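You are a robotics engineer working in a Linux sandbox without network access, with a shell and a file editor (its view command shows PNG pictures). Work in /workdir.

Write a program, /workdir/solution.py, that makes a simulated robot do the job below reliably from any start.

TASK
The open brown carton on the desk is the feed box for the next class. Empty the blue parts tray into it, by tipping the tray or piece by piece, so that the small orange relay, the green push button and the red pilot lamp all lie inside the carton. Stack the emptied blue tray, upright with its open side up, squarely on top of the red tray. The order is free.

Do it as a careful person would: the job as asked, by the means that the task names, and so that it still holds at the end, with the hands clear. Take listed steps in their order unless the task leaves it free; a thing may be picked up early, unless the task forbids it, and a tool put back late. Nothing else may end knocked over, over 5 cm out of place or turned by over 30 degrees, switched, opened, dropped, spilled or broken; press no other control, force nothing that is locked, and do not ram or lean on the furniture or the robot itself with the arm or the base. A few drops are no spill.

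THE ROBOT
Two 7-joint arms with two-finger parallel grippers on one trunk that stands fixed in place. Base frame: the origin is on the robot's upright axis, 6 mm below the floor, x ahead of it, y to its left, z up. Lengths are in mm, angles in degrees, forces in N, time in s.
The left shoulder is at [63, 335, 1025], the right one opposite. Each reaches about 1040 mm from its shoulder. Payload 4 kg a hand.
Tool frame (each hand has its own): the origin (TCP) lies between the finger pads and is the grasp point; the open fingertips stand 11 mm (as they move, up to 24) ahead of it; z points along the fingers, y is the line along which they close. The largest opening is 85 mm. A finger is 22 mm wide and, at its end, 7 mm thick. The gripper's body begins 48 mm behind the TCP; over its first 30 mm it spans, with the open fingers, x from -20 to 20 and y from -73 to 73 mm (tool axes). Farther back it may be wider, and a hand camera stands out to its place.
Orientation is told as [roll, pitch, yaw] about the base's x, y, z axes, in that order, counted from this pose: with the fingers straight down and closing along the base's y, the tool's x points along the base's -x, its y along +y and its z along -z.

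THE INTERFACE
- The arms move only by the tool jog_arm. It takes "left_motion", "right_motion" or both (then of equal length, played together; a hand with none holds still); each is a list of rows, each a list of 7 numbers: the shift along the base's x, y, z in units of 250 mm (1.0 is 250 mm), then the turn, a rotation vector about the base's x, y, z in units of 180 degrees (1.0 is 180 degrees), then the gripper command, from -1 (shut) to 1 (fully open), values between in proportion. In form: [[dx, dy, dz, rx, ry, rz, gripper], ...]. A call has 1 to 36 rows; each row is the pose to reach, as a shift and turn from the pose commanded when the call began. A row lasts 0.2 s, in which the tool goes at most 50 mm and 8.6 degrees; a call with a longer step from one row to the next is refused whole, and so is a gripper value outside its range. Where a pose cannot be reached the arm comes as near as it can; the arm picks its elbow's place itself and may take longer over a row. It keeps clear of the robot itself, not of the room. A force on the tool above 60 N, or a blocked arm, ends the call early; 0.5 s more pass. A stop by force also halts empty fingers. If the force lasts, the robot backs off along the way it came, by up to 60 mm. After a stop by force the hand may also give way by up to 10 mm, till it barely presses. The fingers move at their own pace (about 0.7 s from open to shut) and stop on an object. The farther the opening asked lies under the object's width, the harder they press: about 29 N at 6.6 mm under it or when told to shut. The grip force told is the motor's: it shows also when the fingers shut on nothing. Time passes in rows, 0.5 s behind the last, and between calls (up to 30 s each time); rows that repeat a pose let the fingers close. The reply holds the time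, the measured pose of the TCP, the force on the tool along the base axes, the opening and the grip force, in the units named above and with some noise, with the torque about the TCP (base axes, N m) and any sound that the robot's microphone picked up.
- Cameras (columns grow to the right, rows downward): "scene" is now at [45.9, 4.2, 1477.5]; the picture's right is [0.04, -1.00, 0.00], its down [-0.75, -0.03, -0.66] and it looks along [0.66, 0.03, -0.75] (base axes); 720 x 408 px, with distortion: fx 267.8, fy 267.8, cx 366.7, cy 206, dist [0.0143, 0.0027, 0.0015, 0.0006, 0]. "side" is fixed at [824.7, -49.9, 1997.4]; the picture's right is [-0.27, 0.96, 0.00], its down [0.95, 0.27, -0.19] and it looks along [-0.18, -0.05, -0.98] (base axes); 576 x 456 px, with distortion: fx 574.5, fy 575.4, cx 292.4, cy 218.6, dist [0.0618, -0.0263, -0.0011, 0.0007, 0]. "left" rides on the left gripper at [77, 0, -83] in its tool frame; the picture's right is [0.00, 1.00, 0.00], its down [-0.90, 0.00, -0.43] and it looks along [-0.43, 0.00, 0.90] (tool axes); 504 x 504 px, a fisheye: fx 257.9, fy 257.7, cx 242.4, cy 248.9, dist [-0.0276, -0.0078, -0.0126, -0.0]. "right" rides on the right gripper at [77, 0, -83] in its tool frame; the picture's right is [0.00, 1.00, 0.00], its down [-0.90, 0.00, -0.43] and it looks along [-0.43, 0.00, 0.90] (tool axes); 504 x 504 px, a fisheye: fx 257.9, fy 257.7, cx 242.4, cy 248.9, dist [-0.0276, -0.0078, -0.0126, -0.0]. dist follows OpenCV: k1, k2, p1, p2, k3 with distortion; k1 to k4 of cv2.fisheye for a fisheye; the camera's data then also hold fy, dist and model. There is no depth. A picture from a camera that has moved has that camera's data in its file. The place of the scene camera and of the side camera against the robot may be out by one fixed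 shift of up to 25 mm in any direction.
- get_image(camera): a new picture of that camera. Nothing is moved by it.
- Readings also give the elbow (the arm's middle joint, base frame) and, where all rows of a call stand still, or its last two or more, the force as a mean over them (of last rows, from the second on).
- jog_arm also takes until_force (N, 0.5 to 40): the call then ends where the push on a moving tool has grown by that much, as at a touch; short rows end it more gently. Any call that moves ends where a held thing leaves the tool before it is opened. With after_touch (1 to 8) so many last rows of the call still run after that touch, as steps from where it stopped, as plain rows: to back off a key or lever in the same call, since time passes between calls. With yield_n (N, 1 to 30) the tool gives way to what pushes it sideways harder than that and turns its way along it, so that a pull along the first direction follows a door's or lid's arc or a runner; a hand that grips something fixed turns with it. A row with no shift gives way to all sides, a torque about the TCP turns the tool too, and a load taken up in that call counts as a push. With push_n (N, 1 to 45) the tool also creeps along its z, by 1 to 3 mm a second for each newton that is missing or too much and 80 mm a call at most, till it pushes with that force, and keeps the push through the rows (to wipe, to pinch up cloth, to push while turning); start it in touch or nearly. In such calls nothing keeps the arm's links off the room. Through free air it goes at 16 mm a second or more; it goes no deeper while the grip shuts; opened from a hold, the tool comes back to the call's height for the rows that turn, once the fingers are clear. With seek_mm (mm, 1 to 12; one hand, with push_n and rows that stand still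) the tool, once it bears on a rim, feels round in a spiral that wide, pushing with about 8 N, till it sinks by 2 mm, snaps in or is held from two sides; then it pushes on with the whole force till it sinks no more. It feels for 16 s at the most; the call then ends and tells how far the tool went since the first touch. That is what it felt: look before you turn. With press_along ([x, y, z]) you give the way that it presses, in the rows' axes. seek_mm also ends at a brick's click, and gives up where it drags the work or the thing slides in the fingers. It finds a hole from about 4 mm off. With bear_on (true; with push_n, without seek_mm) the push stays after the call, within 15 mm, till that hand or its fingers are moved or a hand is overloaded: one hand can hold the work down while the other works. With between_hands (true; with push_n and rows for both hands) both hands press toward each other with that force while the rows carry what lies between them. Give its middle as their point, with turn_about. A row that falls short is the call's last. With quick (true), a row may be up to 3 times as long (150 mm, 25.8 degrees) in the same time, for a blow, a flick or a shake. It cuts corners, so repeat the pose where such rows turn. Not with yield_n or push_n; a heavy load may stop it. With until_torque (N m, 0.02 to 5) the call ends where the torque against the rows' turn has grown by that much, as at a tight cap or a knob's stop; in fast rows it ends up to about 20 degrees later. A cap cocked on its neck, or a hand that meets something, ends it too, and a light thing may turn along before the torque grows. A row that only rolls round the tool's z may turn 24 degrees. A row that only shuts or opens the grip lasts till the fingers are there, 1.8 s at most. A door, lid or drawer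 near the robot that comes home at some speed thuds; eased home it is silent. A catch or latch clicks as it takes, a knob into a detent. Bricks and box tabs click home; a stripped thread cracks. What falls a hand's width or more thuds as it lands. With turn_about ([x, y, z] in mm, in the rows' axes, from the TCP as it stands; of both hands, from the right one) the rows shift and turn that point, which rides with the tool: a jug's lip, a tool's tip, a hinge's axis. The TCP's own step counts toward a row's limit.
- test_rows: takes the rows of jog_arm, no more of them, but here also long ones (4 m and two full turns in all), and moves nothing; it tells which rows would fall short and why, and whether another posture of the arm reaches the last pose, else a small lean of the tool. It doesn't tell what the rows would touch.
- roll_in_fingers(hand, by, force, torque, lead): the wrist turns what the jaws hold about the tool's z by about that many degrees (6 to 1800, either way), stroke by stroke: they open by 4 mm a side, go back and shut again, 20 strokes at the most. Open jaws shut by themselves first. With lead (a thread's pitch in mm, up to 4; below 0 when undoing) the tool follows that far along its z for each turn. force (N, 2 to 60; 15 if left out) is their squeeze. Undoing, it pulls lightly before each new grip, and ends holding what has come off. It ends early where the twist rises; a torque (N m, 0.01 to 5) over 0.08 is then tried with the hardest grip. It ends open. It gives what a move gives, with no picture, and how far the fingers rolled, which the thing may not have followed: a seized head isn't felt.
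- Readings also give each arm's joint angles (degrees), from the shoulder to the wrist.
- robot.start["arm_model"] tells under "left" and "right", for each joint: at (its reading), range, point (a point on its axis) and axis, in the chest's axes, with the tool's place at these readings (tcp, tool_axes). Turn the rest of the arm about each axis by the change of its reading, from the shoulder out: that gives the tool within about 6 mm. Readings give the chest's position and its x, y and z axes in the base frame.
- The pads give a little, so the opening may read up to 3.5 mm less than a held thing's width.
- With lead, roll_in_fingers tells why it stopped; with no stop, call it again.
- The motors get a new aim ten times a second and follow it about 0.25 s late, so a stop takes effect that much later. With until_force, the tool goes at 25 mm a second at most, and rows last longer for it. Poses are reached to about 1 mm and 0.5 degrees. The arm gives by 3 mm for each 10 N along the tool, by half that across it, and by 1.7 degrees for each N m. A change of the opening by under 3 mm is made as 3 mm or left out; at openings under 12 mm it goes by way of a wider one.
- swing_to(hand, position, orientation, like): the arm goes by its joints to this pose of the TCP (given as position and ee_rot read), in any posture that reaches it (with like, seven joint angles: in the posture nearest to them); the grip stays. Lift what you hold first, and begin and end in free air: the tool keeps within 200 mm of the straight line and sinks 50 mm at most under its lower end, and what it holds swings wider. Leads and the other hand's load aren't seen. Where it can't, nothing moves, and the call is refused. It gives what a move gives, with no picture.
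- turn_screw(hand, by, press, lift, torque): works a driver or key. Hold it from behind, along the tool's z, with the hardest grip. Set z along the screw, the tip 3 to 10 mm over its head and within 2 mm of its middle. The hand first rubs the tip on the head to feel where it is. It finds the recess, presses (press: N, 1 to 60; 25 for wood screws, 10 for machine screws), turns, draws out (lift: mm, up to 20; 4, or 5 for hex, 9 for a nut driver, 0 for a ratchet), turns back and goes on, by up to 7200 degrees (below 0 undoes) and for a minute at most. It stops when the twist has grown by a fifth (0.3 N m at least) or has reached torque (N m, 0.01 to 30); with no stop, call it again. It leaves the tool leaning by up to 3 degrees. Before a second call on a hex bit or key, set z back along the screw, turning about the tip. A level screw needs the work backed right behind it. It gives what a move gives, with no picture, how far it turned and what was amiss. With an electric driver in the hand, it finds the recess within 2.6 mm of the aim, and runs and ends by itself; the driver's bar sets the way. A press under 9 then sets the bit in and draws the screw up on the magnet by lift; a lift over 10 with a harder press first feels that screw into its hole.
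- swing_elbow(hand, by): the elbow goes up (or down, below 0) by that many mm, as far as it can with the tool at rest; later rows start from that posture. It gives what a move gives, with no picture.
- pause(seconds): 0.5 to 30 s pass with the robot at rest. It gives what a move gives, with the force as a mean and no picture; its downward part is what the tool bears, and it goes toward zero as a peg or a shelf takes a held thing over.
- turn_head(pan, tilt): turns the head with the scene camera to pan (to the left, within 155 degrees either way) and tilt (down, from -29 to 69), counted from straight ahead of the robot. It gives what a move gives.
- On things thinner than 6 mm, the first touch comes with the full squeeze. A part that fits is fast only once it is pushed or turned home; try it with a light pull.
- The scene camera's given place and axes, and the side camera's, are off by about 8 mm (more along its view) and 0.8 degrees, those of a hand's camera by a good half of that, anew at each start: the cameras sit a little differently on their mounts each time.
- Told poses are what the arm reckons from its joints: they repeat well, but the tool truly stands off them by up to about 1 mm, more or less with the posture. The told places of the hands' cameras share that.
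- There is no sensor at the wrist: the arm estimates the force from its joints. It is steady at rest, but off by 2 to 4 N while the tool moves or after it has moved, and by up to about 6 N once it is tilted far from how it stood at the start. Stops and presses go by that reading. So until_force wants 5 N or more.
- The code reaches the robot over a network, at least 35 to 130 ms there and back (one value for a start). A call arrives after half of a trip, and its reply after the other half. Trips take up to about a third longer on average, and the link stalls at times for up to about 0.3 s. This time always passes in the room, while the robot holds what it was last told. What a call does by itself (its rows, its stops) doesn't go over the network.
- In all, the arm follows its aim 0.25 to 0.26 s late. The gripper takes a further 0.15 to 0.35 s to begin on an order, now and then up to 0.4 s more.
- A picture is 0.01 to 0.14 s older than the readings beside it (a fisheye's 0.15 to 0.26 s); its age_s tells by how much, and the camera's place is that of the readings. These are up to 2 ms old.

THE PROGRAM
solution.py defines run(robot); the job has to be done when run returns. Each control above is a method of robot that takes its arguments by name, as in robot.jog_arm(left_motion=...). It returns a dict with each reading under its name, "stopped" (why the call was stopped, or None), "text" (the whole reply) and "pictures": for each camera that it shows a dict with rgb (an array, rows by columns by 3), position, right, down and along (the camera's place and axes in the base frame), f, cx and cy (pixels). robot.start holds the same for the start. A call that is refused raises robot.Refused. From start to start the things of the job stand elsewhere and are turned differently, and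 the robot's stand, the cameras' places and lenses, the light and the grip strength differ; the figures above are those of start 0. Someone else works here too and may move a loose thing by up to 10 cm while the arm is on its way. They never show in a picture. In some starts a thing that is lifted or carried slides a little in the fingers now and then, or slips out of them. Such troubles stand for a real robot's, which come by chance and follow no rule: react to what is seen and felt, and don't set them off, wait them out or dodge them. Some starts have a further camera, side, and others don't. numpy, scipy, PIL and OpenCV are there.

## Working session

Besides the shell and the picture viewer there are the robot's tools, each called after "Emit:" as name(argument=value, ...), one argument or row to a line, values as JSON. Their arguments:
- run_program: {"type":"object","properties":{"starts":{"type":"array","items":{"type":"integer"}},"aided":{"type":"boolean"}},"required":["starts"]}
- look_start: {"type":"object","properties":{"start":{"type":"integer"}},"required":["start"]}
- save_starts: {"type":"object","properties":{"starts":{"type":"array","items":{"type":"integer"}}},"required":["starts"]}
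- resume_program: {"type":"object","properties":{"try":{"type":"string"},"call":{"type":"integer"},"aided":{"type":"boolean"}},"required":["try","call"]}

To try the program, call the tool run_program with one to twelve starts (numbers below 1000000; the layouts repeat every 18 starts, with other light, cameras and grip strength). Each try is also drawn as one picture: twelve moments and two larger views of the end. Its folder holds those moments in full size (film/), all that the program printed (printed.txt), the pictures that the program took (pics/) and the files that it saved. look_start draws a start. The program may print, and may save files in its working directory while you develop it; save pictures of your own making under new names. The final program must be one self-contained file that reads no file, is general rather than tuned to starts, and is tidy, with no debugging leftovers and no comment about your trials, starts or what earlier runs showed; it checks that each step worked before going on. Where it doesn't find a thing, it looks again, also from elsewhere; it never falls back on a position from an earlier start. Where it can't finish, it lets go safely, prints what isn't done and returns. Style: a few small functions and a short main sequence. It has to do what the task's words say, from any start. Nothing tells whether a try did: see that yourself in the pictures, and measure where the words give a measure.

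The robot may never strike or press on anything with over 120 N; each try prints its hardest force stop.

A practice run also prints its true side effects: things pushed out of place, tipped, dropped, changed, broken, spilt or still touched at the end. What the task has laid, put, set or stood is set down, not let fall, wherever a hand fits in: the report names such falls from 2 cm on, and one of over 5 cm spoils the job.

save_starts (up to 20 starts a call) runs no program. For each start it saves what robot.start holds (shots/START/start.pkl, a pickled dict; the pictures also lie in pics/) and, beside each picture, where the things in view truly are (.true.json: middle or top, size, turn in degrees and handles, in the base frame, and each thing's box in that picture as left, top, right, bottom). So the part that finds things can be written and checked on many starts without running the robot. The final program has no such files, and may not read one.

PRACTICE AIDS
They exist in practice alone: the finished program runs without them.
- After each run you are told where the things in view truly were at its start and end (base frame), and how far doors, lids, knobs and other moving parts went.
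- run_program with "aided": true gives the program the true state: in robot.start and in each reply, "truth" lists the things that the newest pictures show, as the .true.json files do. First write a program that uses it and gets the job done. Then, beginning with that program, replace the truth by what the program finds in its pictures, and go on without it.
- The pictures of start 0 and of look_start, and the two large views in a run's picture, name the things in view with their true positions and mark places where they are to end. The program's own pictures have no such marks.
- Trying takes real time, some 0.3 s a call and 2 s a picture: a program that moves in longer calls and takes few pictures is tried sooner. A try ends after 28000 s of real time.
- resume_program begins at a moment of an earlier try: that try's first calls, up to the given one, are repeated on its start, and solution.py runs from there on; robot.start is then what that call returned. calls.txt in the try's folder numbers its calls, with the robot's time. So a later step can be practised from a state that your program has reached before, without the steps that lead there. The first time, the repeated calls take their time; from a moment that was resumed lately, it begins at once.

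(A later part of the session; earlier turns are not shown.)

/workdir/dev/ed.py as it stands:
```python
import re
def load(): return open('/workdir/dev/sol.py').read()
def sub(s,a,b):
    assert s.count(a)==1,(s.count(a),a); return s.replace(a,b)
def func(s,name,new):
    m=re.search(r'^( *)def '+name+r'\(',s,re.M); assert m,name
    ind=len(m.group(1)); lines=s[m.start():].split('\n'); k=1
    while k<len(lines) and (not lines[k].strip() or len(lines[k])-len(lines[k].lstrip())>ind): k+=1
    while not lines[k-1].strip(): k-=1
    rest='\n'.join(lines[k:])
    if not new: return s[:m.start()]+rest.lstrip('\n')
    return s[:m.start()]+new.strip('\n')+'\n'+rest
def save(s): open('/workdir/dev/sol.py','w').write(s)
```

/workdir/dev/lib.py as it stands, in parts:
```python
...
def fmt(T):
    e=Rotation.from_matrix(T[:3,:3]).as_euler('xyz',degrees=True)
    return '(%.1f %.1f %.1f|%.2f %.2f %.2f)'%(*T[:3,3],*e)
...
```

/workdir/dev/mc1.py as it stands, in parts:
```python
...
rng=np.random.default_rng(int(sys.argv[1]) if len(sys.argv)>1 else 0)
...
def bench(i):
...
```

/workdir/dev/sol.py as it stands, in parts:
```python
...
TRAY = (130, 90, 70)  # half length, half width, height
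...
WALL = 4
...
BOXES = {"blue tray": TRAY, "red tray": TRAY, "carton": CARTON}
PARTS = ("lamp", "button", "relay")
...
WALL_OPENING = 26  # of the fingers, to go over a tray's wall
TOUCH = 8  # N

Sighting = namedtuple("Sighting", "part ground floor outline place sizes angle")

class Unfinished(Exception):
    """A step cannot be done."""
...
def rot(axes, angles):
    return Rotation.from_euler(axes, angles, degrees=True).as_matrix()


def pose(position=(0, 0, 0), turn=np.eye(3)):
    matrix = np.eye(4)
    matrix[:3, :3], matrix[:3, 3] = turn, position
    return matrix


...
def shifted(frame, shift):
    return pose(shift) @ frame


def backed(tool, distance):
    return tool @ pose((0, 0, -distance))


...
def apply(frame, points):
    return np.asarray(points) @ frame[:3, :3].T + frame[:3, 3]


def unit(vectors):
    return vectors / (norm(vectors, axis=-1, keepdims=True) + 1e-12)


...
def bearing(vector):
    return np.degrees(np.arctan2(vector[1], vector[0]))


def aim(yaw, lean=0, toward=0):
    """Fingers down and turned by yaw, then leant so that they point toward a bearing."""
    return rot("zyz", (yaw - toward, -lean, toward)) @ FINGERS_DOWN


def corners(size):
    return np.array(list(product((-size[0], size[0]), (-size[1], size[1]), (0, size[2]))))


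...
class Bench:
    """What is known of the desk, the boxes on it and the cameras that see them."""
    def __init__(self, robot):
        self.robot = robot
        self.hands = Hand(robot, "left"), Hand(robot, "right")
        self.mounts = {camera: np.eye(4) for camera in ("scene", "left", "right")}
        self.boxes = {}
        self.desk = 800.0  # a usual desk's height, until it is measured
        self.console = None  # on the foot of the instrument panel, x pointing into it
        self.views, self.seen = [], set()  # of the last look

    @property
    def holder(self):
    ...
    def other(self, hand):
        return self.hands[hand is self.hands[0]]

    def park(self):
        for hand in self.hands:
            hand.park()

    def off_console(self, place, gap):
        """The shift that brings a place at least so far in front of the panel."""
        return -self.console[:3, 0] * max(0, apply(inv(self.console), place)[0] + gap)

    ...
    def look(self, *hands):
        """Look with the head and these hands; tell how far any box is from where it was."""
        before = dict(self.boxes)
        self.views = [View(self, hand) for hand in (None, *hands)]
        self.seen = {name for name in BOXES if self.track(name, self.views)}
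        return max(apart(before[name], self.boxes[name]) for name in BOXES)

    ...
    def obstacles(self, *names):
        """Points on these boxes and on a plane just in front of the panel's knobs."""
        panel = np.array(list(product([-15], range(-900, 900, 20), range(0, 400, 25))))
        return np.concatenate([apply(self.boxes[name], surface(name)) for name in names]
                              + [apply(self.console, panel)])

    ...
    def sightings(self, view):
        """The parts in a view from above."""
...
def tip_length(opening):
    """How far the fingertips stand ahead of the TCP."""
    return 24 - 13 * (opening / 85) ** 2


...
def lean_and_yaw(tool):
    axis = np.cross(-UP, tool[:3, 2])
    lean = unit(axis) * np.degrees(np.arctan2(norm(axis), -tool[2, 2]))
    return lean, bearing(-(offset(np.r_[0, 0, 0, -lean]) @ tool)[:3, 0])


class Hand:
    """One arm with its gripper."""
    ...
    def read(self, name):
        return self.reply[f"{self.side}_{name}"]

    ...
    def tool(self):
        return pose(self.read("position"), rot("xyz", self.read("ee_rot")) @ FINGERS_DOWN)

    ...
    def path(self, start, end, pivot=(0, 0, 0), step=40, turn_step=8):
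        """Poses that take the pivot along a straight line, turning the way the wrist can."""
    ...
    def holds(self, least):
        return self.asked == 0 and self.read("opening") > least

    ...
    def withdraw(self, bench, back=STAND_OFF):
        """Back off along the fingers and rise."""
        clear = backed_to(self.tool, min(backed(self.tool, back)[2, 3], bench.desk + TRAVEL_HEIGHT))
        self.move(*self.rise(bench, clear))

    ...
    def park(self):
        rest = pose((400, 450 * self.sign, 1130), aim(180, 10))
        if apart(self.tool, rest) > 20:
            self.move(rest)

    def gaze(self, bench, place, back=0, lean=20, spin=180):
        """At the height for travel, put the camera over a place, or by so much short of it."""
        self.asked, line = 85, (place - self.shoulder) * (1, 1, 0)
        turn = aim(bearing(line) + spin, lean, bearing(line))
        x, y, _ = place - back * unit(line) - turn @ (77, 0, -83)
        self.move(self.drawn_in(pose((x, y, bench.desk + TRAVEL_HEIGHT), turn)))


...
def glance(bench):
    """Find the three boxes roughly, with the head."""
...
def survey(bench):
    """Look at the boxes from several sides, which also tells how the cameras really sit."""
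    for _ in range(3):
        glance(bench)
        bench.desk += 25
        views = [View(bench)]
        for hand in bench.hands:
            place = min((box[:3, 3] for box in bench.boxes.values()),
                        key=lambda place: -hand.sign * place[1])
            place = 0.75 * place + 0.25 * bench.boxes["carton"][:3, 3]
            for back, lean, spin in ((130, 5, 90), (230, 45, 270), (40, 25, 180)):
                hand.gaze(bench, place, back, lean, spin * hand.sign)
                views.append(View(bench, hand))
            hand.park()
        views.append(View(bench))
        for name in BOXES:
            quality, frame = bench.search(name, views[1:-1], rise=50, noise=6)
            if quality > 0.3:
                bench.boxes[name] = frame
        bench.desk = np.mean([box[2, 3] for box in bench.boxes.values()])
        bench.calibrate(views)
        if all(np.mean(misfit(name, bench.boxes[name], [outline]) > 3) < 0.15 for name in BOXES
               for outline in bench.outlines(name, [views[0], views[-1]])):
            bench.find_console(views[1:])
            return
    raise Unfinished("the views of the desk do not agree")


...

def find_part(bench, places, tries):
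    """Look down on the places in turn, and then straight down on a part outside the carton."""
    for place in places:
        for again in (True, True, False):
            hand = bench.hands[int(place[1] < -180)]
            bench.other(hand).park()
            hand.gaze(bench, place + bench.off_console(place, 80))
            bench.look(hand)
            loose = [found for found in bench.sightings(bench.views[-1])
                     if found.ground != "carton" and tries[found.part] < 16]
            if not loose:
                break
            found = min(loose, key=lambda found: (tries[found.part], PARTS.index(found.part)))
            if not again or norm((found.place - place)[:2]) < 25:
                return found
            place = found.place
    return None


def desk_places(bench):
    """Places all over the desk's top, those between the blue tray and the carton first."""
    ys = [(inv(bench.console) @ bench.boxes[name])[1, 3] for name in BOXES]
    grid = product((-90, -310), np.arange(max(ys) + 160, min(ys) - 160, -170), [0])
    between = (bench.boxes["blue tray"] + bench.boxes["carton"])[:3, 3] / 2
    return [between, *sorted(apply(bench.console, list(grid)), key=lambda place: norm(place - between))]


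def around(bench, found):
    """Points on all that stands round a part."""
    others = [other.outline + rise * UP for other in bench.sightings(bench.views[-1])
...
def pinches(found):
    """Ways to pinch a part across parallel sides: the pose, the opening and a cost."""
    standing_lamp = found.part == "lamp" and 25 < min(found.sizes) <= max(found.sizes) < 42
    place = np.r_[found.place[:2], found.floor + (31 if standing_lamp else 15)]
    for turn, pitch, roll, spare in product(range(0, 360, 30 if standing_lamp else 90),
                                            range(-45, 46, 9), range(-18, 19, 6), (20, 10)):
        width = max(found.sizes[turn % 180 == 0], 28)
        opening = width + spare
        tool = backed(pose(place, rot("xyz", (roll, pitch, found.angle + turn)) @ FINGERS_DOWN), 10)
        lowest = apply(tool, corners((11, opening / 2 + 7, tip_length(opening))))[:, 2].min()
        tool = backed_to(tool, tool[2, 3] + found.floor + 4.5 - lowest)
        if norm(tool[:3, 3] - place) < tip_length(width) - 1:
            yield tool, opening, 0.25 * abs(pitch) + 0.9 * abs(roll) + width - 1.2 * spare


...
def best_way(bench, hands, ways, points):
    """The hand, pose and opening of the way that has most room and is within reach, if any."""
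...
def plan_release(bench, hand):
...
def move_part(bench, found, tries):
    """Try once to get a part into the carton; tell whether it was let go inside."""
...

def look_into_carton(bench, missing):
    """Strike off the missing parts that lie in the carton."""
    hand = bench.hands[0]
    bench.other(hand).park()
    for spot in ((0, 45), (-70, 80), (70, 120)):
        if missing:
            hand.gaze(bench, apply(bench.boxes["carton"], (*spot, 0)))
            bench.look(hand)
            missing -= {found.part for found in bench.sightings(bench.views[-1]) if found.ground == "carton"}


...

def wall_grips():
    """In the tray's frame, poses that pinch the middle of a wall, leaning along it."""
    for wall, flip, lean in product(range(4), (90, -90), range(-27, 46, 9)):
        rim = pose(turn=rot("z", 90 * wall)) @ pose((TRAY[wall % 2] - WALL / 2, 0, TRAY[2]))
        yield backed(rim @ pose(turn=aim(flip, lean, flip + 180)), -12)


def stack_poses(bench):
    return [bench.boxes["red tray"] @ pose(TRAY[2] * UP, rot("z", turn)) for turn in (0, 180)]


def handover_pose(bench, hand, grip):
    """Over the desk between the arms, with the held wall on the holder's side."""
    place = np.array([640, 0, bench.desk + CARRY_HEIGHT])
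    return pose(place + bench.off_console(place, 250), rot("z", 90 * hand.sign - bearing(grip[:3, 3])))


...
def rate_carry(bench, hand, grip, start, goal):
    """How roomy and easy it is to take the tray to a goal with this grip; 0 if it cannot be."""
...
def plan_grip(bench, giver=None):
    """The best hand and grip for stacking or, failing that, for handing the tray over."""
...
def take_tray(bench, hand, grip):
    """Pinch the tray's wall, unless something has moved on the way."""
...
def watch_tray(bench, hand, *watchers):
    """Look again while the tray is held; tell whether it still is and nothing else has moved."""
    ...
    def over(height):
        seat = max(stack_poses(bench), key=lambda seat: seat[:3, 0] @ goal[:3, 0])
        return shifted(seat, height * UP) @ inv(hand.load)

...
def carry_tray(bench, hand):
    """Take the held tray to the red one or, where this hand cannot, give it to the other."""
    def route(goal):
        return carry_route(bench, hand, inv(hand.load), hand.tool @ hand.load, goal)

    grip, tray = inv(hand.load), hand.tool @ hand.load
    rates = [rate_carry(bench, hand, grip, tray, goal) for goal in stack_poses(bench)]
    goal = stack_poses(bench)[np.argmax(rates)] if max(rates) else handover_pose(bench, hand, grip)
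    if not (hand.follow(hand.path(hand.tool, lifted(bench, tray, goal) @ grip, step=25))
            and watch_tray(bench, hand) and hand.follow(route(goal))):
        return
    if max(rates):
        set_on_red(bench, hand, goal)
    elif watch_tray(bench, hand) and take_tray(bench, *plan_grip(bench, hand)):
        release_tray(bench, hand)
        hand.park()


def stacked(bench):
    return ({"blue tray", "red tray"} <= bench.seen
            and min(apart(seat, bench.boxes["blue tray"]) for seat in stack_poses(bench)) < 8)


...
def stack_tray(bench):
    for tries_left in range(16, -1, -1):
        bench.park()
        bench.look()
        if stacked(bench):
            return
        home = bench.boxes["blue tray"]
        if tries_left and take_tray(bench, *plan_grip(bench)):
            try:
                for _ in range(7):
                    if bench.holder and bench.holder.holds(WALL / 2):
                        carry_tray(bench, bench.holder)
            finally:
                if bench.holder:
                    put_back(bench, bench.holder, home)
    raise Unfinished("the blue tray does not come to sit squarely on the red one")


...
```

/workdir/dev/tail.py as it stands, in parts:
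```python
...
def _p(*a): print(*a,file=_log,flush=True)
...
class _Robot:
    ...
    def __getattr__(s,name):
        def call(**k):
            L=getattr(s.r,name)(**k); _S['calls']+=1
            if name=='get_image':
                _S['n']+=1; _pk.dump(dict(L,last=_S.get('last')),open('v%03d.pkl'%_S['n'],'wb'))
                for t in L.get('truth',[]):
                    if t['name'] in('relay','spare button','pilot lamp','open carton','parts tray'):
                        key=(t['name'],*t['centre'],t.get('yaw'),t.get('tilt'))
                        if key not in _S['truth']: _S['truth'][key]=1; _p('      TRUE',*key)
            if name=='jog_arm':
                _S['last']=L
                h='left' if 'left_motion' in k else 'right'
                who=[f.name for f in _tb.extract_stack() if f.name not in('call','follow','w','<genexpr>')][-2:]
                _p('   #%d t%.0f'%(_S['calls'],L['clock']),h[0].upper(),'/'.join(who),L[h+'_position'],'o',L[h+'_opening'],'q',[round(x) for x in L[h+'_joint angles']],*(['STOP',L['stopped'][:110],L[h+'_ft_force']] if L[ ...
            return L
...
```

```bash
cd /workdir/dev; cat > e2.py <<'EOF'
from ed import *
s=load()
s=sub(s,'tip_length(width) - 1:','tip_length(width) - 3:')
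save(s)
EOF
python e2.py; cat layouts.py; cat > mc2.py <<'EOF'
# Monte-Carlo of tray + release planners with displaced boxes
from mc1 import *
from shapely_free import overlap
res=Counter(); t0=time.time()
for k in range(int(sys.argv[2])):
    b,L=bench(k%18); moved=[]
    if k>=18:
      for name in [['blue tray'],['red tray'],['carton'],['blue tray','red tray']][(k//18)%4]:
        for _ in range(200):
            a=rng.uniform(0,2*np.pi); d=rng.uniform(50,100); T=shifted(b.boxes[name],(d*np.cos(a),d*np.sin(a),0))@pose(turn=rot('z',rng.uniform(-15,15)))
            c=apply(inv(b.console)@T,corners(BOXES[name]))[:,0]
            if c.max()<-10 and c.min()>-400 and not any(overlap(T,BOXES[name],b.boxes[o],BOXES[o]) for o in BOXES if o!=name):
                b.boxes[name]=T; moved.append(name[0]); break
    rel=[h.side[0] for h in b.hands if plan_release(b,h) is not None]
    start=dict(b.boxes)
    try:
        h,g=plan_grip(b); tray=b.boxes['blue tray']
        if max(rate_carry(b,h,g,tray,goal) for goal in stack_poses(b)): r='direct '+h.side
        else:
            b.boxes['blue tray']=tray=handover_pose(b,h,g); h.load=inv(g); h2,g2=plan_grip(b,h)
            r=('handover ' if max(rate_carry(b,h2,g2,tray,goal) for goal in stack_poses(b)) else 'STUCK after handover ')+h.side
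    except Unfinished as e: r='FAIL '+str(e)
    res[r]+=1; res['rel '+''.join(rel)]+=1
    if r[0] in 'SF' or 'l' not in rel: print(k%18,moved,r,rel,*[fmt(start[n]) for n in BOXES],flush=True)
print(res,(time.time()-t0)/(k+1))
EOF
cat > shapely_free.py <<'EOF'
from lib import *
def overlap(A,a,B,b,m=8):
    r=lambda T,s:((T[0,3],T[1,3]),(2*s[0]+m,2*s[1]+m),bearing(T[:3,0]))
    return cv2.rotatedRectangleIntersection(r(A,a),r(B,b))[0]!=0
EOF
time python mc2.py 0 162
```

```text
import json,glob,numpy as np
def layout(i):
    o={}
    for f in glob.glob(f'/workdir/shots/{i}/pics/*.true.json'):
        for t in json.load(open(f))['things']:
            n={'open carton':'carton','parts tray':'blue' if t['centre'][1]>-100 else 'red','relay':'relay','spare button':'button','pilot lamp':'lamp'}.get(t['name'])
            if n: o[n]=np.array([*t['centre'][:2],t['foot_top_z'][0],t['yaw']])
    return o
6 ['r'] STUCK after handover left ['l', 'r'] (611.0 327.0 815.0|0.00 0.00 96.00) (763.7 -335.1 815.0|0.00 0.00 133.51) (620.0 -24.0 815.0|0.00 0.00 6.00)
17 ['r'] STUCK after handover left ['l', 'r'] (764.0 317.0 809.0|0.00 0.00 90.00) (823.5 -407.5 809.0|0.00 0.00 159.97) (701.0 -86.0 809.0|0.00 0.00 105.00)
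3 ['b'] STUCK after handover right ['l', 'r'] (807.1 124.9 815.0|0.00 0.00 88.13) (676.0 -548.0 815.0|0.00 0.00 -31.00) (761.0 -250.0 815.0|0.00 0.00 -24.00)
17 ['r'] STUCK after handover left ['l', 'r'] (764.0 317.0 809.0|0.00 0.00 90.00) (843.6 -350.9 809.0|0.00 0.00 176.44) (701.0 -86.0 809.0|0.00 0.00 105.00)
7 ['b', 'r'] STUCK after handover left ['l', 'r'] (709.1 250.3 816.0|0.00 0.00 95.49) (774.4 -451.2 816.0|0.00 0.00 121.29) (707.0 -33.0 816.0|0.00 0.00 14.00)
Counter({'rel lr': 162, 'direct right': 79, 'handover left': 78, 'STUCK after handover left': 4, 'STUCK after handover right': 1}) 0.3982663699138312
real	1m5.160s
user	1m4.926s
sys	0m0.102s
```

```bash
cd /workdir/dev; cat > e3.py <<'EOF'
from ed import *
s=load()
s=func(s,'wall_grips','''
def wall_grips(opposite=None):
    """In the tray's frame, poses that pinch the middle of a wall, leaning along it."""
    for wall, flip, lean in product(range(4), (90, -90), range(-27, 46, 9)):
        rim = pose(turn=rot("z", 90 * wall)) @ pose((TRAY[wall % 2] - WALL / 2, 0, TRAY[2]))
        if opposite is None or rim[:2, 3] @ unit(opposite[:2, 3]) < -60:
            yield backed(rim @ pose(turn=aim(flip, lean, flip + 180)), -12)
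''')
s=func(s,'plan_grip','''
def rate_stacking(bench, hand, grip, start):
    return max(rate_carry(bench, hand, grip, start, goal) for goal in stack_poses(bench))


def rate_handover(bench, hand, grip, start):
    middle = handover_pose(bench, hand, grip)
    rate = rate_carry(bench, hand, grip, start, middle)
    return rate and rate + max(rate_stacking(bench, bench.other(hand), second, middle)
                               for second in wall_grips(grip))


def plan_grip(bench, hands, grips):
    """The best hand and grip for stacking or, failing that, for handing the tray over."""
    choices = list(product(hands, grips))
    for rate in (rate_stacking, rate_handover):
        rates = [rate(bench, hand, grip, bench.boxes["blue tray"]) for hand, grip in choices]
        if max(rates) > 0:
            return choices[np.argmax(rates)]
    raise Unfinished("no hand gets at the blue tray")
''')
s=sub(s,'''    elif watch_tray(bench, hand) and take_tray(bench, *plan_grip(bench, hand)):''','''    elif (watch_tray(bench, hand)
          and take_tray(bench, *plan_grip(bench, [bench.other(hand)], wall_grips(grip)))):''')
s=sub(s,'*plan_grip(bench))','*plan_grip(bench, bench.hands, wall_grips()))')
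save(s)
EOF
python e3.py; sed -i 's/h,g=plan_grip(b)/h,g=plan_grip(b,b.hands,wall_grips())/; s/plan_grip(b,h)$/plan_grip(b,[b.other(h)],wall_grips(g))/; s/after handover .)+h.side/&+(" long" if abs(g[1,3])>60 else "")/' mc2.py; (python mc2.py 0 270 > /tmp/a.txt & python mc2.py 1 270 >/tmp/b.txt; wait; cat /tmp/a.txt /tmp/b.txt)
```

```text
Counter({'rel lr': 270, 'direct right': 135, 'handover left': 100, 'handover left long': 35}) 0.483312048735442
3 ['b', 'r'] FAIL no hand gets at the blue tray ['l', 'r'] (859.3 11.9 815.0|0.00 0.00 78.14) (722.8 -496.8 815.0|0.00 0.00 -35.82) (761.0 -250.0 815.0|0.00 0.00 -24.00)
17 ['b', 'r'] STUCK after handover left ['l', 'r'] (763.4 377.7 809.0|0.00 0.00 102.96) (838.1 -360.5 809.0|0.00 0.00 178.97) (701.0 -86.0 809.0|0.00 0.00 105.00)
17 ['b', 'r'] STUCK after handover left ['l', 'r'] (771.4 261.6 809.0|0.00 0.00 91.85) (818.4 -432.5 809.0|0.00 0.00 155.17) (701.0 -86.0 809.0|0.00 0.00 105.00)
Counter({'rel lr': 270, 'direct right': 138, 'handover left': 93, 'handover left long': 32, 'direct left': 4, 'STUCK after handover left': 2, 'FAIL no hand gets at the blue tray': 1}) 0.464341825026053
```

```bash
cd /workdir/dev; cat > e4.py <<'EOF'
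from ed import *
s=load()
s=sub(s,'''        self.views, self.seen = [], set()  # of the last look
''','''        self.views, self.seen = [], set()  # of the last look
        self.missing = list(PARTS)  # not known to be in the carton
''')
s=sub(s,'''            loose = [found for found in bench.sightings(bench.views[-1])
                     if found.ground != "carton" and tries[found.part] < 16]
''','''            loose = [found for found in bench.sightings(bench.views[-1])
                     if found.ground == "blue tray" or bench.missing and found.ground != "carton"]
''')
s=func(s,'gather','''
def gather(bench, places):
    """Move the parts that show at these places into the carton; give back one that will not go."""
    tries = Counter()
    while (found := find_part(bench, places(bench), tries)) and tries[found.part] < TRIES:
        if move_part(bench, found, tries[found.part]) and bench.missing:
            bench.missing.remove(found.part if found.part in bench.missing else bench.missing[0])
        tries[found.part] += 1
    return found


def empty_tray(bench):
    left = gather(bench, tray_places)
    if left and left.ground == "blue tray":
        raise Unfinished(f"the {left.part} cannot be got out of the blue tray")
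''')
s=func(s,'look_into_carton','''
def fetch_strays(bench):
    """Search for parts that got lost on the way: on the desk, and then in the carton itself."""
    gather(bench, desk_places)
    for spot in ((0, 45), (-70, 80), (70, 120)):
        if bench.missing:
            inside = {found.part for found in look_down(bench, apply(bench.boxes["carton"], (*spot, 0)))
                      if found.ground == "carton"}
            bench.missing = [part for part in bench.missing if part not in inside]
''')
s=func(s,'find_part','''
def look_down(bench, place):
    """The parts that show from over a place."""
    hand = bench.hands[int(place[1] < -180)]
    bench.other(hand).park()
    hand.gaze(bench, place + bench.off_console(place, 80))
    bench.look(hand)
    return bench.sightings(bench.views[-1])


def find_part(bench, places, tries):
    """Look down on the places in turn, and then straight down on a part outside the carton."""
    for place in places:
        for again in (True, True, False):
            loose = [found for found in look_down(bench, place)
                     if found.ground == "blue tray" or bench.missing and found.ground != "carton"]
            if not loose:
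                break
            found = min(loose, key=lambda found: (tries[found.part], PARTS.index(found.part)))
            if not again or norm((found.place - place)[:2]) < 25:
                return found
            place = found.place
    return None


def tray_places(bench):
    """The blue tray's middle and its two ends, wherever the tray is by then."""
    return (apply(bench.boxes["blue tray"], (along, 0, 0)) for along in (0, -80, 80))
''')
s=func(s,'desk_places','''
def desk_places(bench):
    """While a part is missing: places all over the desk, those on the way to the carton first."""
    if not bench.missing:
        return []
    ys = [(inv(bench.console) @ bench.boxes[name])[1, 3] for name in BOXES]
    grid = list(product((-90, -310), np.arange(max(ys) + 160, min(ys) - 160, -170), [0]))
    between = (bench.boxes["blue tray"] + bench.boxes["carton"])[:3, 3] / 2
    return [between, *sorted(apply(bench.console, grid), key=lambda place: norm(place - between))]
''')
s=sub(s,'range(16, -1, -1)','range(TRIES, -1, -1)')
s=sub(s,'TOUCH = 8  # N\n','TOUCH = 8  # N\nTRIES = 16  # at each thing\n')
s=func(s,'run','''
def report(bench):
    undone = [f"the {part} is not known to be in the carton" for part in bench.missing]
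    if not stacked(bench):
        undone.append("the blue tray is not stacked on the red one")
    print("Not done: " + "; ".join(undone) if undone else
          "Done: the three parts are in the carton and the blue tray is stacked on the red one")


def run(robot):
    bench = Bench(robot)
    try:
        survey(bench)
        empty_tray(bench)
        fetch_strays(bench)
        stack_tray(bench)
        fetch_strays(bench)  # the tray no longer hides or hems in a lost part
    except (Unfinished, robot.Refused) as trouble:
        print(f"Stopped: {trouble}")
        for hand in bench.hands:
            hand.withdraw(bench)
    bench.park()
    report(bench)
''')
s=sub(s,'''def report(bench)''','''# ---------------------------------------------------------------- the job

def report(bench)''')
s=sub(s,'''    for _ in range(3):
        glance(bench)''','''    bench.park()
    for _ in range(3):
        glance(bench)''')
save(s)
EOF
python e4.py; cat > inject.py <<'EOF'


# ================= development: own drops, to test the recoveries =================
_follow=Hand.follow; _I={'d':0,'left':None}
def _ifollow(self,tools,**o):
    if _I['left'] is None:
        r=np.random.default_rng(int(abs(sum(self.robot.start['left_position']))*10)+SEED); _I['left']=list(r.uniform(*RANGE,COUNT))
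    held=self.holds(2) and (self.load is not None)==(KIND=='tray')
    if self.asked>0 and not _I.get('who')not in(None,self): _I['d']=0; _I['who']=None
    if held and _I['left']:
        _I['who']=self; p=self.tool[:3,3]
        for k,t in enumerate(tools):
            _I['d']+=norm(t[:3,3]-p); p=t[:3,3]
            if _I['d']>_I['left'][0]:
                _p('INJECT',round(_I['left'].pop(0))); _I['d']=0
                _follow(self,tools[:k+1],**o); self.asked=self.read('opening')+16; _follow(self,[self.tool]); self.asked=0; _follow(self,[self.tool]); return False
    return _follow(self,tools,**o)
Hand.follow=_ifollow
if KIND=='tray':
    def empty_tray(b): b.missing=[]
EOF
sed -i "s/'follow','w'/'follow','_ifollow','move','w'/" tail.py
python - <<'EOF'
import sys; sys.argv=['x']
sys.path.insert(0,'/workdir/dev')
from mc1 import *
for k in range(18):
    b,L=bench(k); h,g=plan_grip(b,b.hands,wall_grips()); out=[]
    hands=[h for h in b.hands if plan_release(b,h) is not None]
    for part,sz in (('lamp',(32,32)),('button',(32,29)),('relay',(39,32))):
        f=Sighting(part,'blue tray',b.desk+4,None,np.r_[L[part][:2],b.desk+22],sz,L[part][3])
        w=best_way(b,hands,pinches(f),b.obstacles(*BOXES)); out.append(w and (w[0].side[0],round(norm(lean_and_yaw(w[1])[0]))))
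    print(k,h.side,'long' if abs(g[1,3])>60 else 'short', 'direct' if rate_stacking(b,h,g,b.boxes['blue tray']) else 'handover',out)
EOF
cat sol.py tail.py > ../solution.py
```

```text
0 right short direct [('l', 9), ('l', 9), ('l', 27)]
1 right long direct [('l', 0), ('l', 0), ('l', 0)]
2 left long handover [('l', 0), ('l', 0), ('l', 0)]
3 right long direct [('l', 11), ('l', 18), ('l', 36)]
4 right short direct [('l', 9), ('l', 9), ('l', 6)]
5 left short handover [('l', 9), ('l', 9), ('l', 36)]
6 right short direct [('l', 0), ('l', 0), ('l', 0)]
7 right short direct [('l', 0), ('l', 0), ('l', 0)]
8 right short direct [('l', 0), ('l', 0), ('l', 0)]
9 left short handover [('l', 9), ('l', 0), ('l', 0)]
10 right long direct [('l', 0), ('l', 0), ('l', 0)]
11 left short handover [('l', 0), ('l', 0), ('l', 0)]
12 right long direct [('l', 0), ('l', 0), ('l', 0)]
13 right short direct [('l', 9), ('l', 9), ('l', 18)]
14 right short direct [('l', 0), ('l', 0), ('l', 9)]
15 right short direct [('l', 0), ('l', 0), ('l', 0)]
16 left short handover [('l', 9), ('l', 9), ('l', 6)]
17 left long handover [('l', 9), ('l', 9), ('l', 6)]
```

Emit:
run_program(
  starts=[2,7,11,14,15,16,17,3],
  aided=true,
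)

```text
start 2: the program crashed; ended at 619 s after 313 calls; force stops 0; side effects: tray relays was dropped, not set down; picture: runs/013_start2/film.png
truly, at the start (base frame, mm): relay middle [656.0, 266.0, 829.0], turned 5.0 degrees; open carton middle [695.0, 40.0, 912.0], turned -110.0 degrees; spare button middle [648.0, 354.0, 839.0], turned 5.0 degrees; pilot lamp middle [642.0, 424.0, 842.0], turned 5.0 degrees; parts tray middle [648.0, 354.0, 849.0], turned 95.0 degrees; parts tray middle [714.0, -318.0, 849.0], turned -22.0 degrees
truly, at the end (base frame, mm): relay middle [737.0, 92.0, 832.0], turned -44.0 degrees; open carton middle [697.0, 40.0, 912.0], turned -110.0 degrees; spare button middle [694.0, 70.0, 839.0], turned 68.0 degrees; pilot lamp middle [682.0, 4.0, 832.0], turned -2.0 degrees; parts tray middle [688.0, -371.0, 39.0], turned -7.0 degrees; parts tray middle [714.0, -318.0, 849.0], turned -22.0 degrees; second clamp meter jaw trigger middle [598.0, 606.0, 831.0], turned to -0.0 degrees (shut 0.0, open 28.0); clamp meter second range knob middle [647.0, 635.0, 859.0], turned to 0.0 degrees (shut 0.0, open 150.0); clamp meter middle [645.0, 635.0, 831.0], turned 95.0 degrees
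truly, parts that move: second clamp meter jaw trigger turns from 0 (shut) to 28 (open) degrees: -0 at the start, -0 to -0 on the way, -0 at the end; clamp meter second range knob turns from 0 (shut) to 150 (open) degrees: 0 at the start, 0 to 0 on the way, 0 at the end; second power console voltage knob turns from 0 (shut) to 228 (open) degrees: -0 at the start, -0 to -0 on the way, -0 at the end; second logic module first input switch turns from -7 (shut) to 7 (open) degrees: -7 at the start, -7 to -7 on the way, -7 at the end; second logic module second input switch turns from -7 (shut) to 7 (open) degrees: -7 at the start, -7 to -7 on the way, -7 at the end; second logic module gate knob turns from 0 (shut) to 100 (open) degrees: -0 at the start, -0 to -0 on the way, -0 at the end; second power console start button slides from 0 (shut) to 3 (open) mm: -0 at the start, -0 to -0 on the way, -0 at the end; second signal generator power switch turns from -7 (shut) to 7 (open) degrees: -7 at the start, -7 to -7 on the way, -7 at the end
te-packages/scipy/optimize/_lsq/trf.py", line 120, in trf
    return trf_no_bounds(
        fun, jac, x0, f0, J0, ftol, xtol, gtol, max_nfev, x_scale,
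        loss_function, tr_solver, tr_options, verbose, callback=callback)
    f_new = fun(x_new)
    self._update_fun()
    ~~~~~~~~~~~~~~~~^^
    self.f = self.fun_wrapped(xp_copy(self.x))
             ~~~~~~~~~~~~~~~~^^^^^^^^^^^^^^^^^
    return np.atleast_1d(self.fun(x))
                         ~~~~~~~~^^^
    return self.f(x, *self.args, **self.kwargs)
           ~~~~~~^^^^^^^^^^^^^^^^^^^^^^^^^^^^^^
  File "solution.py", line 271, in cost
    e = errors(x * spreads)
  File "solution.py", line 284, in <lambda>
    frame = guess @ offset(solve(lambda x: misfit(name, guess @ offset(x), outlines),
                                           ~~~~~~^^^^^^^^^^^^^^^^^^^^^^^^^^^^^^^^^^^
  File "solution.py", line 262, in misfit
    whole, rim = (outside_hull(rays, apply(local, body)) for body in (box, box[1::2]))
    ^^^^^^^^^^
  File "solution.py", line 262, in <genexpr>
    whole, rim = (outside_hull(rays, apply(local, body)) for body in (box, box[1::2]))
                  ~~~~~~~~~~~~^^^^^^^^^^^^^^^^^^^^^^^^^^
  File "solution.py", line 250, in outside_hull
    return (rays @ planes[(planes @ vertices.T).max(1) < 1e-6].T).max(1)
           ~~~~~~~~~~~~~~~~~~~~~~~~~~~~~~~~~~~~~~~~~~~~~~~~~~~~~~~~~~^^^
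    return umr_maximum(a, axis, None, out, keepdims, initial, where)
ValueError: zero-size array to reduction operation maximum which has no identity

start 7: the program ran to its end; ended at 325 s after 163 calls; force stops 0; side effects: none; picture: runs/013_start7/film.png
truly, at the start (base frame, mm): relay middle [644.0, 224.0, 830.0], turned 4.0 degrees; open carton middle [707.0, -33.0, 913.0], turned 14.0 degrees; spare button middle [638.0, 312.0, 841.0], turned 4.0 degrees; pilot lamp middle [633.0, 382.0, 843.0], turned 4.0 degrees; parts tray middle [638.0, 312.0, 851.0], turned 94.0 degrees; parts tray middle [730.0, -375.0, 851.0], turned 129.0 degrees
truly, at the end (base frame, mm): relay middle [689.0, -90.0, 830.0], turned -153.0 degrees; open carton middle [707.0, -32.0, 913.0], turned 14.0 degrees; spare button middle [688.0, 23.0, 835.0], turned -25.0 degrees; pilot lamp middle [674.0, -47.0, 843.0], turned -128.0 degrees; parts tray middle [729.0, -373.0, 921.0], turned 129.0 degrees; parts tray middle [730.0, -375.0, 851.0], turned 129.0 degrees; second clamp meter jaw trigger middle [593.0, 566.0, 833.0], turned to -0.0 degrees (shut 0.0, open 28.0); clamp meter second range knob middle [642.0, 593.0, 860.0], turned to 0.0 degrees (shut 0.0, open 150.0); clamp meter middle [640.0, 593.0, 833.0], turned 94.0 degrees
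truly, parts that move: second clamp meter jaw trigger turns from 0 (shut) to 28 (open) degrees: -0 at the start, -0 to -0 on the way, -0 at the end; clamp meter second range knob turns from 0 (shut) to 150 (open) degrees: 0 at the start, 0 to 0 on the way, 0 at the end; second power console voltage knob turns from 0 (shut) to 228 (open) degrees: -0 at the start, -0 to -0 on the way, -0 at the end; second desk left drawer slides from 0 (shut) to 320 (open) mm: 0 at the start, 0 to 0 on the way, 0 at the end; second logic module gate knob turns from 0 (shut) to 100 (open) degrees: -0 at the start, -0 to -0 on the way, -0 at the end; second logic module second input switch turns from -7 (shut) to 7 (open) degrees: -7 at the start, -7 to -7 on the way, -7 at the end; second resistance box hundreds knob turns from 0 (shut) to 270 (open) degrees: 270 at the start, 270 to 270 on the way, 270 at the end; second logic module first input switch turns from -7 (shut) to 7 (open) degrees: -7 at the start, -7 to -7 on the way, -7 at the end
Done: the three parts are in the carton and the blue tray is stacked on the red one

start 11: the program ran to its end; ended at 648 s after 384 calls; force stops 0; side effects: tray relays tipped; picture: runs/013_start11/film.png
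truly, at the start (base frame, mm): relay middle [671.0, 212.0, 828.0], turned 6.0 degrees; open carton middle [692.0, 23.0, 912.0], turned 3.0 degrees; spare button middle [662.0, 300.0, 839.0], turned 6.0 degrees; pilot lamp middle [655.0, 370.0, 841.0], turned 6.0 degrees; parts tray middle [662.0, 300.0, 849.0], turned 96.0 degrees; parts tray middle [746.0, -298.0, 849.0], turned 34.0 degrees
truly, at the end (base frame, mm): relay middle [759.0, 55.0, 828.0], turned -11.0 degrees; open carton middle [695.0, 33.0, 912.0], turned 3.0 degrees; spare button middle [777.0, 17.0, 836.0], turned -74.0 degrees; pilot lamp middle [758.0, 94.0, 831.0], turned 90.0 degrees; parts tray middle [711.0, -119.0, 928.0], turned 20.0 degrees; parts tray middle [747.0, -301.0, 849.0], turned 34.0 degrees; second clamp meter jaw trigger middle [609.0, 552.0, 831.0], turned to -0.0 degrees (shut 0.0, open 28.0); clamp meter second range knob middle [657.0, 581.0, 858.0], turned to 0.0 degrees (shut 0.0, open 150.0); clamp meter middle [655.0, 581.0, 831.0], turned 96.0 degrees
truly, parts that move: second clamp meter jaw trigger turns from 0 (shut) to 28 (open) degrees: -0 at the start, -0 to -0 on the way, -0 at the end; clamp meter second range knob turns from 0 (shut) to 150 (open) degrees: 0 at the start, 0 to 0 on the way, 0 at the end; second power console voltage knob turns from 0 (shut) to 228 (open) degrees: -0 at the start, -0 to -0 on the way, -0 at the end; second logic module second input switch turns from -7 (shut) to 7 (open) degrees: -7 at the start, -7 to -7 on the way, -7 at the end; second logic module first input switch turns from -7 (shut) to 7 (open) degrees: -7 at the start, -7 to -7 on the way, -7 at the end; second logic module gate knob turns from 0 (shut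) to 100 (open) degrees: -0 at the start, -0 to -0 on the way, -0 at the end; second desk left drawer slides from 0 (shut) to 320 (open) mm: 0 at the start, 0 to 0 on the way, 0 at the end; second power console start button slides from 0 (shut) to 3 (open) mm: -0 at the start, -0 to -0 on the way, -0 at the end
Stopped: the blue tray does not come to sit squarely on the red one
Not done: the blue tray is not stacked on the red one

start 14: the program ran to its end; ended at 651 s after 337 calls; force stops 0; side effects: none; picture: runs/013_start14/film.png
truly, at the start (base frame, mm): relay middle [701.0, 33.0, 828.0], turned -3.0 degrees; open carton middle [638.0, -198.0, 911.0], turned 84.0 degrees; spare button middle [706.0, 121.0, 838.0], turned -3.0 degrees; pilot lamp middle [710.0, 191.0, 840.0], turned -3.0 degrees; parts tray middle [706.0, 121.0, 848.0], turned 87.0 degrees; parts tray middle [639.0, -462.0, 848.0], turned -180.0 degrees
truly, at the end (base frame, mm): relay middle [595.0, -128.0, 831.0], turned 176.0 degrees; open carton middle [636.0, -198.0, 911.0], turned 84.0 degrees; spare button middle [588.0, -206.0, 838.0], turned -78.0 degrees; pilot lamp middle [680.0, -204.0, 831.0], turned -107.0 degrees; parts tray middle [640.0, -464.0, 918.0], turned 0.0 degrees; parts tray middle [639.0, -462.0, 848.0], turned -180.0 degrees; second clamp meter jaw trigger middle [694.0, 378.0, 830.0], turned to -0.0 degrees (shut 0.0, open 28.0); clamp meter second range knob middle [747.0, 399.0, 857.0], turned to 0.0 degrees (shut 0.0, open 150.0)
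truly, parts that move: second clamp meter jaw trigger turns from 0 (shut) to 28 (open) degrees: -0 at the start, -0 to -0 on the way, -0 at the end; clamp meter second range knob turns from 0 (shut) to 150 (open) degrees: 0 at the start, 0 to 0 on the way, 0 at the end; second power console voltage knob turns from 0 (shut) to 228 (open) degrees: -0 at the start, -0 to -0 on the way, -0 at the end; second logic module gate knob turns from 0 (shut) to 100 (open) degrees: -0 at the start, -0 to -0 on the way, -0 at the end; second logic module second input switch turns from -7 (shut) to 7 (open) degrees: -7 at the start, -7 to -7 on the way, -7 at the end; second logic module first input switch turns from -7 (shut) to 7 (open) degrees: -7 at the start, -7 to -7 on the way, -7 at the end; second resistance box hundreds knob turns from 0 (shut) to 270 (open) degrees: 270 at the start, 270 to 270 on the way, 270 at the end; second desk left drawer slides from 0 (shut) to 320 (open) mm: 0 at the start, 0 to 0 on the way, 0 at the end
Done: the three parts are in the carton and the blue tray is stacked on the red one

start 15: the program ran to its end; ended at 295 s after 148 calls; force stops 0; side effects: none; picture: runs/013_start15/film.png
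truly, at the start (base frame, mm): relay middle [681.0, 103.0, 826.0], turned 1.0 degrees; open carton middle [661.0, -138.0, 909.0], turned -3.0 degrees; spare button middle [679.0, 191.0, 836.0], turned 1.0 degrees; pilot lamp middle [678.0, 261.0, 838.0], turned 1.0 degrees; parts tray middle [679.0, 191.0, 846.0], turned 91.0 degrees; parts tray middle [662.0, -431.0, 846.0], turned 118.0 degrees
truly, at the end (base frame, mm): relay middle [717.0, -115.0, 826.0], turned 146.0 degrees; open carton middle [663.0, -138.0, 909.0], turned -4.0 degrees; spare button middle [608.0, -85.0, 830.0], turned 85.0 degrees; pilot lamp middle [731.0, -193.0, 828.0], turned -156.0 degrees; parts tray middle [661.0, -429.0, 916.0], turned 118.0 degrees; parts tray middle [662.0, -431.0, 846.0], turned 118.0 degrees; second clamp meter jaw trigger middle [647.0, 447.0, 828.0], turned to -0.0 degrees (shut 0.0, open 28.0); clamp meter second range knob middle [698.0, 472.0, 855.0], turned to 0.0 degrees (shut 0.0, open 150.0); clamp meter middle [696.0, 472.0, 828.0], turned 91.0 degrees
truly, parts that move: second clamp meter jaw trigger turns from 0 (shut) to 28 (open) degrees: -0 at the start, -0 to -0 on the way, -0 at the end; clamp meter second range knob turns from 0 (shut) to 150 (open) degrees: 0 at the start, 0 to 0 on the way, 0 at the end; second power console voltage knob turns from 0 (shut) to 228 (open) degrees: -0 at the start, -0 to -0 on the way, -0 at the end; second logic module gate knob turns from 0 (shut) to 100 (open) degrees: -0 at the start, -0 to -0 on the way, -0 at the end; second logic module second input switch turns from -7 (shut) to 7 (open) degrees: -7 at the start, -7 to -7 on the way, -7 at the end; second logic module first input switch turns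 from -7 (shut) to 7 (open) degrees: -7 at the start, -7 to -7 on the way, -7 at the end; second desk left drawer slides from 0 (shut) to 320 (open) mm: 0 at the start, 0 to 0 on the way, 0 at the end; second resistance box hundreds knob turns from 0 (shut) to 270 (open) degrees: 270 at the start, 270 to 270 on the way, 270 at the end
Done: the three parts are in the carton and the blue tray is stacked on the red one

start 16: the program ran to its end; ended at 657 s after 385 calls; force stops 0; side effects: none; picture: runs/013_start16/film.png
truly, at the start (base frame, mm): relay middle [766.0, 176.0, 825.0], turned -5.0 degrees; open carton middle [721.0, -85.0, 908.0], turned -21.0 degrees; spare button middle [773.0, 263.0, 835.0], turned -5.0 degrees; pilot lamp middle [778.0, 333.0, 838.0], turned -5.0 degrees; parts tray middle [773.0, 263.0, 845.0], turned 85.0 degrees; parts tray middle [703.0, -365.0, 845.0], turned 73.0 degrees
truly, at the end (base frame, mm): relay middle [782.0, -65.0, 832.0], turned 113.0 degrees; open carton middle [721.0, -84.0, 908.0], turned -21.0 degrees; spare button middle [742.0, -32.0, 832.0], turned 82.0 degrees; pilot lamp middle [770.0, -156.0, 828.0], turned 51.0 degrees; parts tray middle [-218.0, -532.0, 35.0], turned -120.0 degrees; parts tray middle [703.0, -366.0, 845.0], turned 73.0 degrees
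truly, parts that move: second power console voltage knob turns from 0 (shut) to 228 (open) degrees: -0 at the start, -0 to -0 on the way, -0 at the end; second clamp meter jaw trigger turns from 0 (shut) to 28 (open) degrees: -0 at the start, -0 to -0 on the way, -0 at the end; second logic module second input switch turns from -7 (shut) to 7 (open) degrees: -7 at the start, -7 to -7 on the way, -7 at the end; second logic module first input switch turns from -7 (shut) to 7 (open) degrees: -7 at the start, -7 to -7 on the way, -7 at the end; second logic module gate knob turns from 0 (shut) to 100 (open) degrees: -0 at the start, -0 to -0 on the way, -0 at the end; clamp meter second range knob turns from 0 (shut) to 150 (open) degrees: 0 at the start, 0 to 0 on the way, 0 at the end; second power console start button slides from 0 (shut) to 3 (open) mm: -0 at the start, -0 to -0 on the way, -0 at the end; second signal generator power switch turns from -7 (shut) to 7 (open) degrees: -7 at the start, -7 to -7 on the way, -7 at the end
Stopped: the blue tray does not come to sit squarely on the red one
Not done: the blue tray is not stacked on the red one

start 17: the program ran to its end; ended at 638 s after 384 calls; force stops 0; side effects: torn carton tipped; torn carton on the floor; torn carton was pushed out of place; picture: runs/013_start17/film.png
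truly, at the start (base frame, mm): relay middle [765.0, 229.0, 823.0], turned 0.0 degrees; open carton middle [701.0, -86.0, 906.0], turned 105.0 degrees; spare button middle [764.0, 317.0, 834.0], turned 0.0 degrees; pilot lamp middle [763.0, 387.0, 836.0], turned 0.0 degrees; parts tray middle [764.0, 317.0, 844.0], turned 90.0 degrees; parts tray middle [791.0, -341.0, 844.0], turned 168.0 degrees
truly, at the end (base frame, mm): relay middle [515.0, -182.0, 21.0], turned -115.0 degrees; open carton middle [456.0, -188.0, 79.0], turned 58.0 degrees; spare button middle [505.0, -219.0, 18.0], turned -80.0 degrees; pilot lamp middle [548.0, -156.0, 26.0], turned 174.0 degrees; parts tray middle [393.0, 28.0, 34.0], turned 27.0 degrees; parts tray middle [792.0, -343.0, 844.0], turned 169.0 degrees
truly, parts that move: second power console voltage knob turns from 0 (shut) to 228 (open) degrees: -0 at the start, -0 to -0 on the way, -0 at the end; second clamp meter jaw trigger turns from 0 (shut) to 28 (open) degrees: -0 at the start, -0 to -0 on the way, -0 at the end; second logic module second input switch turns from -7 (shut) to 7 (open) degrees: -7 at the start, -7 to -7 on the way, -7 at the end; second logic module gate knob turns from 0 (shut) to 100 (open) degrees: -0 at the start, -0 to -0 on the way, -0 at the end; clamp meter second range knob turns from 0 (shut) to 150 (open) degrees: 0 at the start, 0 to 0 on the way, 0 at the end; second logic module first input switch turns from -7 (shut) to 7 (open) degrees: -7 at the start, -7 to -7 on the way, -7 at the end; second power console start button slides from 0 (shut) to 3 (open) mm: -0 at the start, -0 to -0 on the way, -0 at the end; second signal generator power switch turns from -7 (shut) to 7 (open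) degrees: -7 at the start, -7 to -7 on the way, -7 at the end
Stopped: the blue tray does not come to sit squarely on the red one
Not done: the blue tray is not stacked on the red one

start 3: the program ran to its end; ended at 311 s after 149 calls; force stops 0; side effects: none; picture: runs/013_start3/film.png
truly, at the start (base frame, mm): relay middle [764.0, -55.0, 829.0], turned -7.0 degrees; open carton middle [761.0, -250.0, 913.0], turned -24.0 degrees; spare button middle [774.0, 32.0, 840.0], turned -7.0 degrees; pilot lamp middle [783.0, 102.0, 842.0], turned -7.0 degrees; parts tray middle [774.0, 32.0, 850.0], turned 83.0 degrees; parts tray middle [676.0, -548.0, 850.0], turned -31.0 degrees
truly, at the end (base frame, mm): relay middle [814.0, -262.0, 832.0], turned 109.0 degrees; open carton middle [763.0, -252.0, 913.0], turned -24.0 degrees; spare button middle [846.0, -244.0, 840.0], turned 73.0 degrees; pilot lamp middle [804.0, -202.0, 832.0], turned 44.0 degrees; parts tray middle [677.0, -549.0, 920.0], turned -31.0 degrees; parts tray middle [676.0, -548.0, 850.0], turned -31.0 degrees
truly, parts that move: second clamp meter jaw trigger turns from 0 (shut) to 28 (open) degrees: -0 at the start, -0 to -0 on the way, -0 at the end; clamp meter second range knob turns from 0 (shut) to 150 (open) degrees: 0 at the start, 0 to 0 on the way, 0 at the end; second power console voltage knob turns from 0 (shut) to 228 (open) degrees: -0 at the start, -0 to -0 on the way, -0 at the end; second logic module gate knob turns from 0 (shut) to 100 (open) degrees: -0 at the start, -0 to -0 on the way, -0 at the end; second logic module second input switch turns from -7 (shut) to 7 (open) degrees: -7 at the start, -7 to -7 on the way, -7 at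 the end; second resistance box hundreds knob turns from 0 (shut) to 270 (open) degrees: 270 at the start, 270 to 270 on the way, 270 at the end; second logic module first input switch turns from -7 (shut) to 7 (open) degrees: -7 at the start, -7 to -7 on the way, -7 at the end; second resistance box tens knob turns from 0 (shut) to 270 (open) degrees: 0 at the start, 0 to 0 on the way, 0 at the end
Done: the three parts are in the carton and the blue tray is stacked on the red one
```

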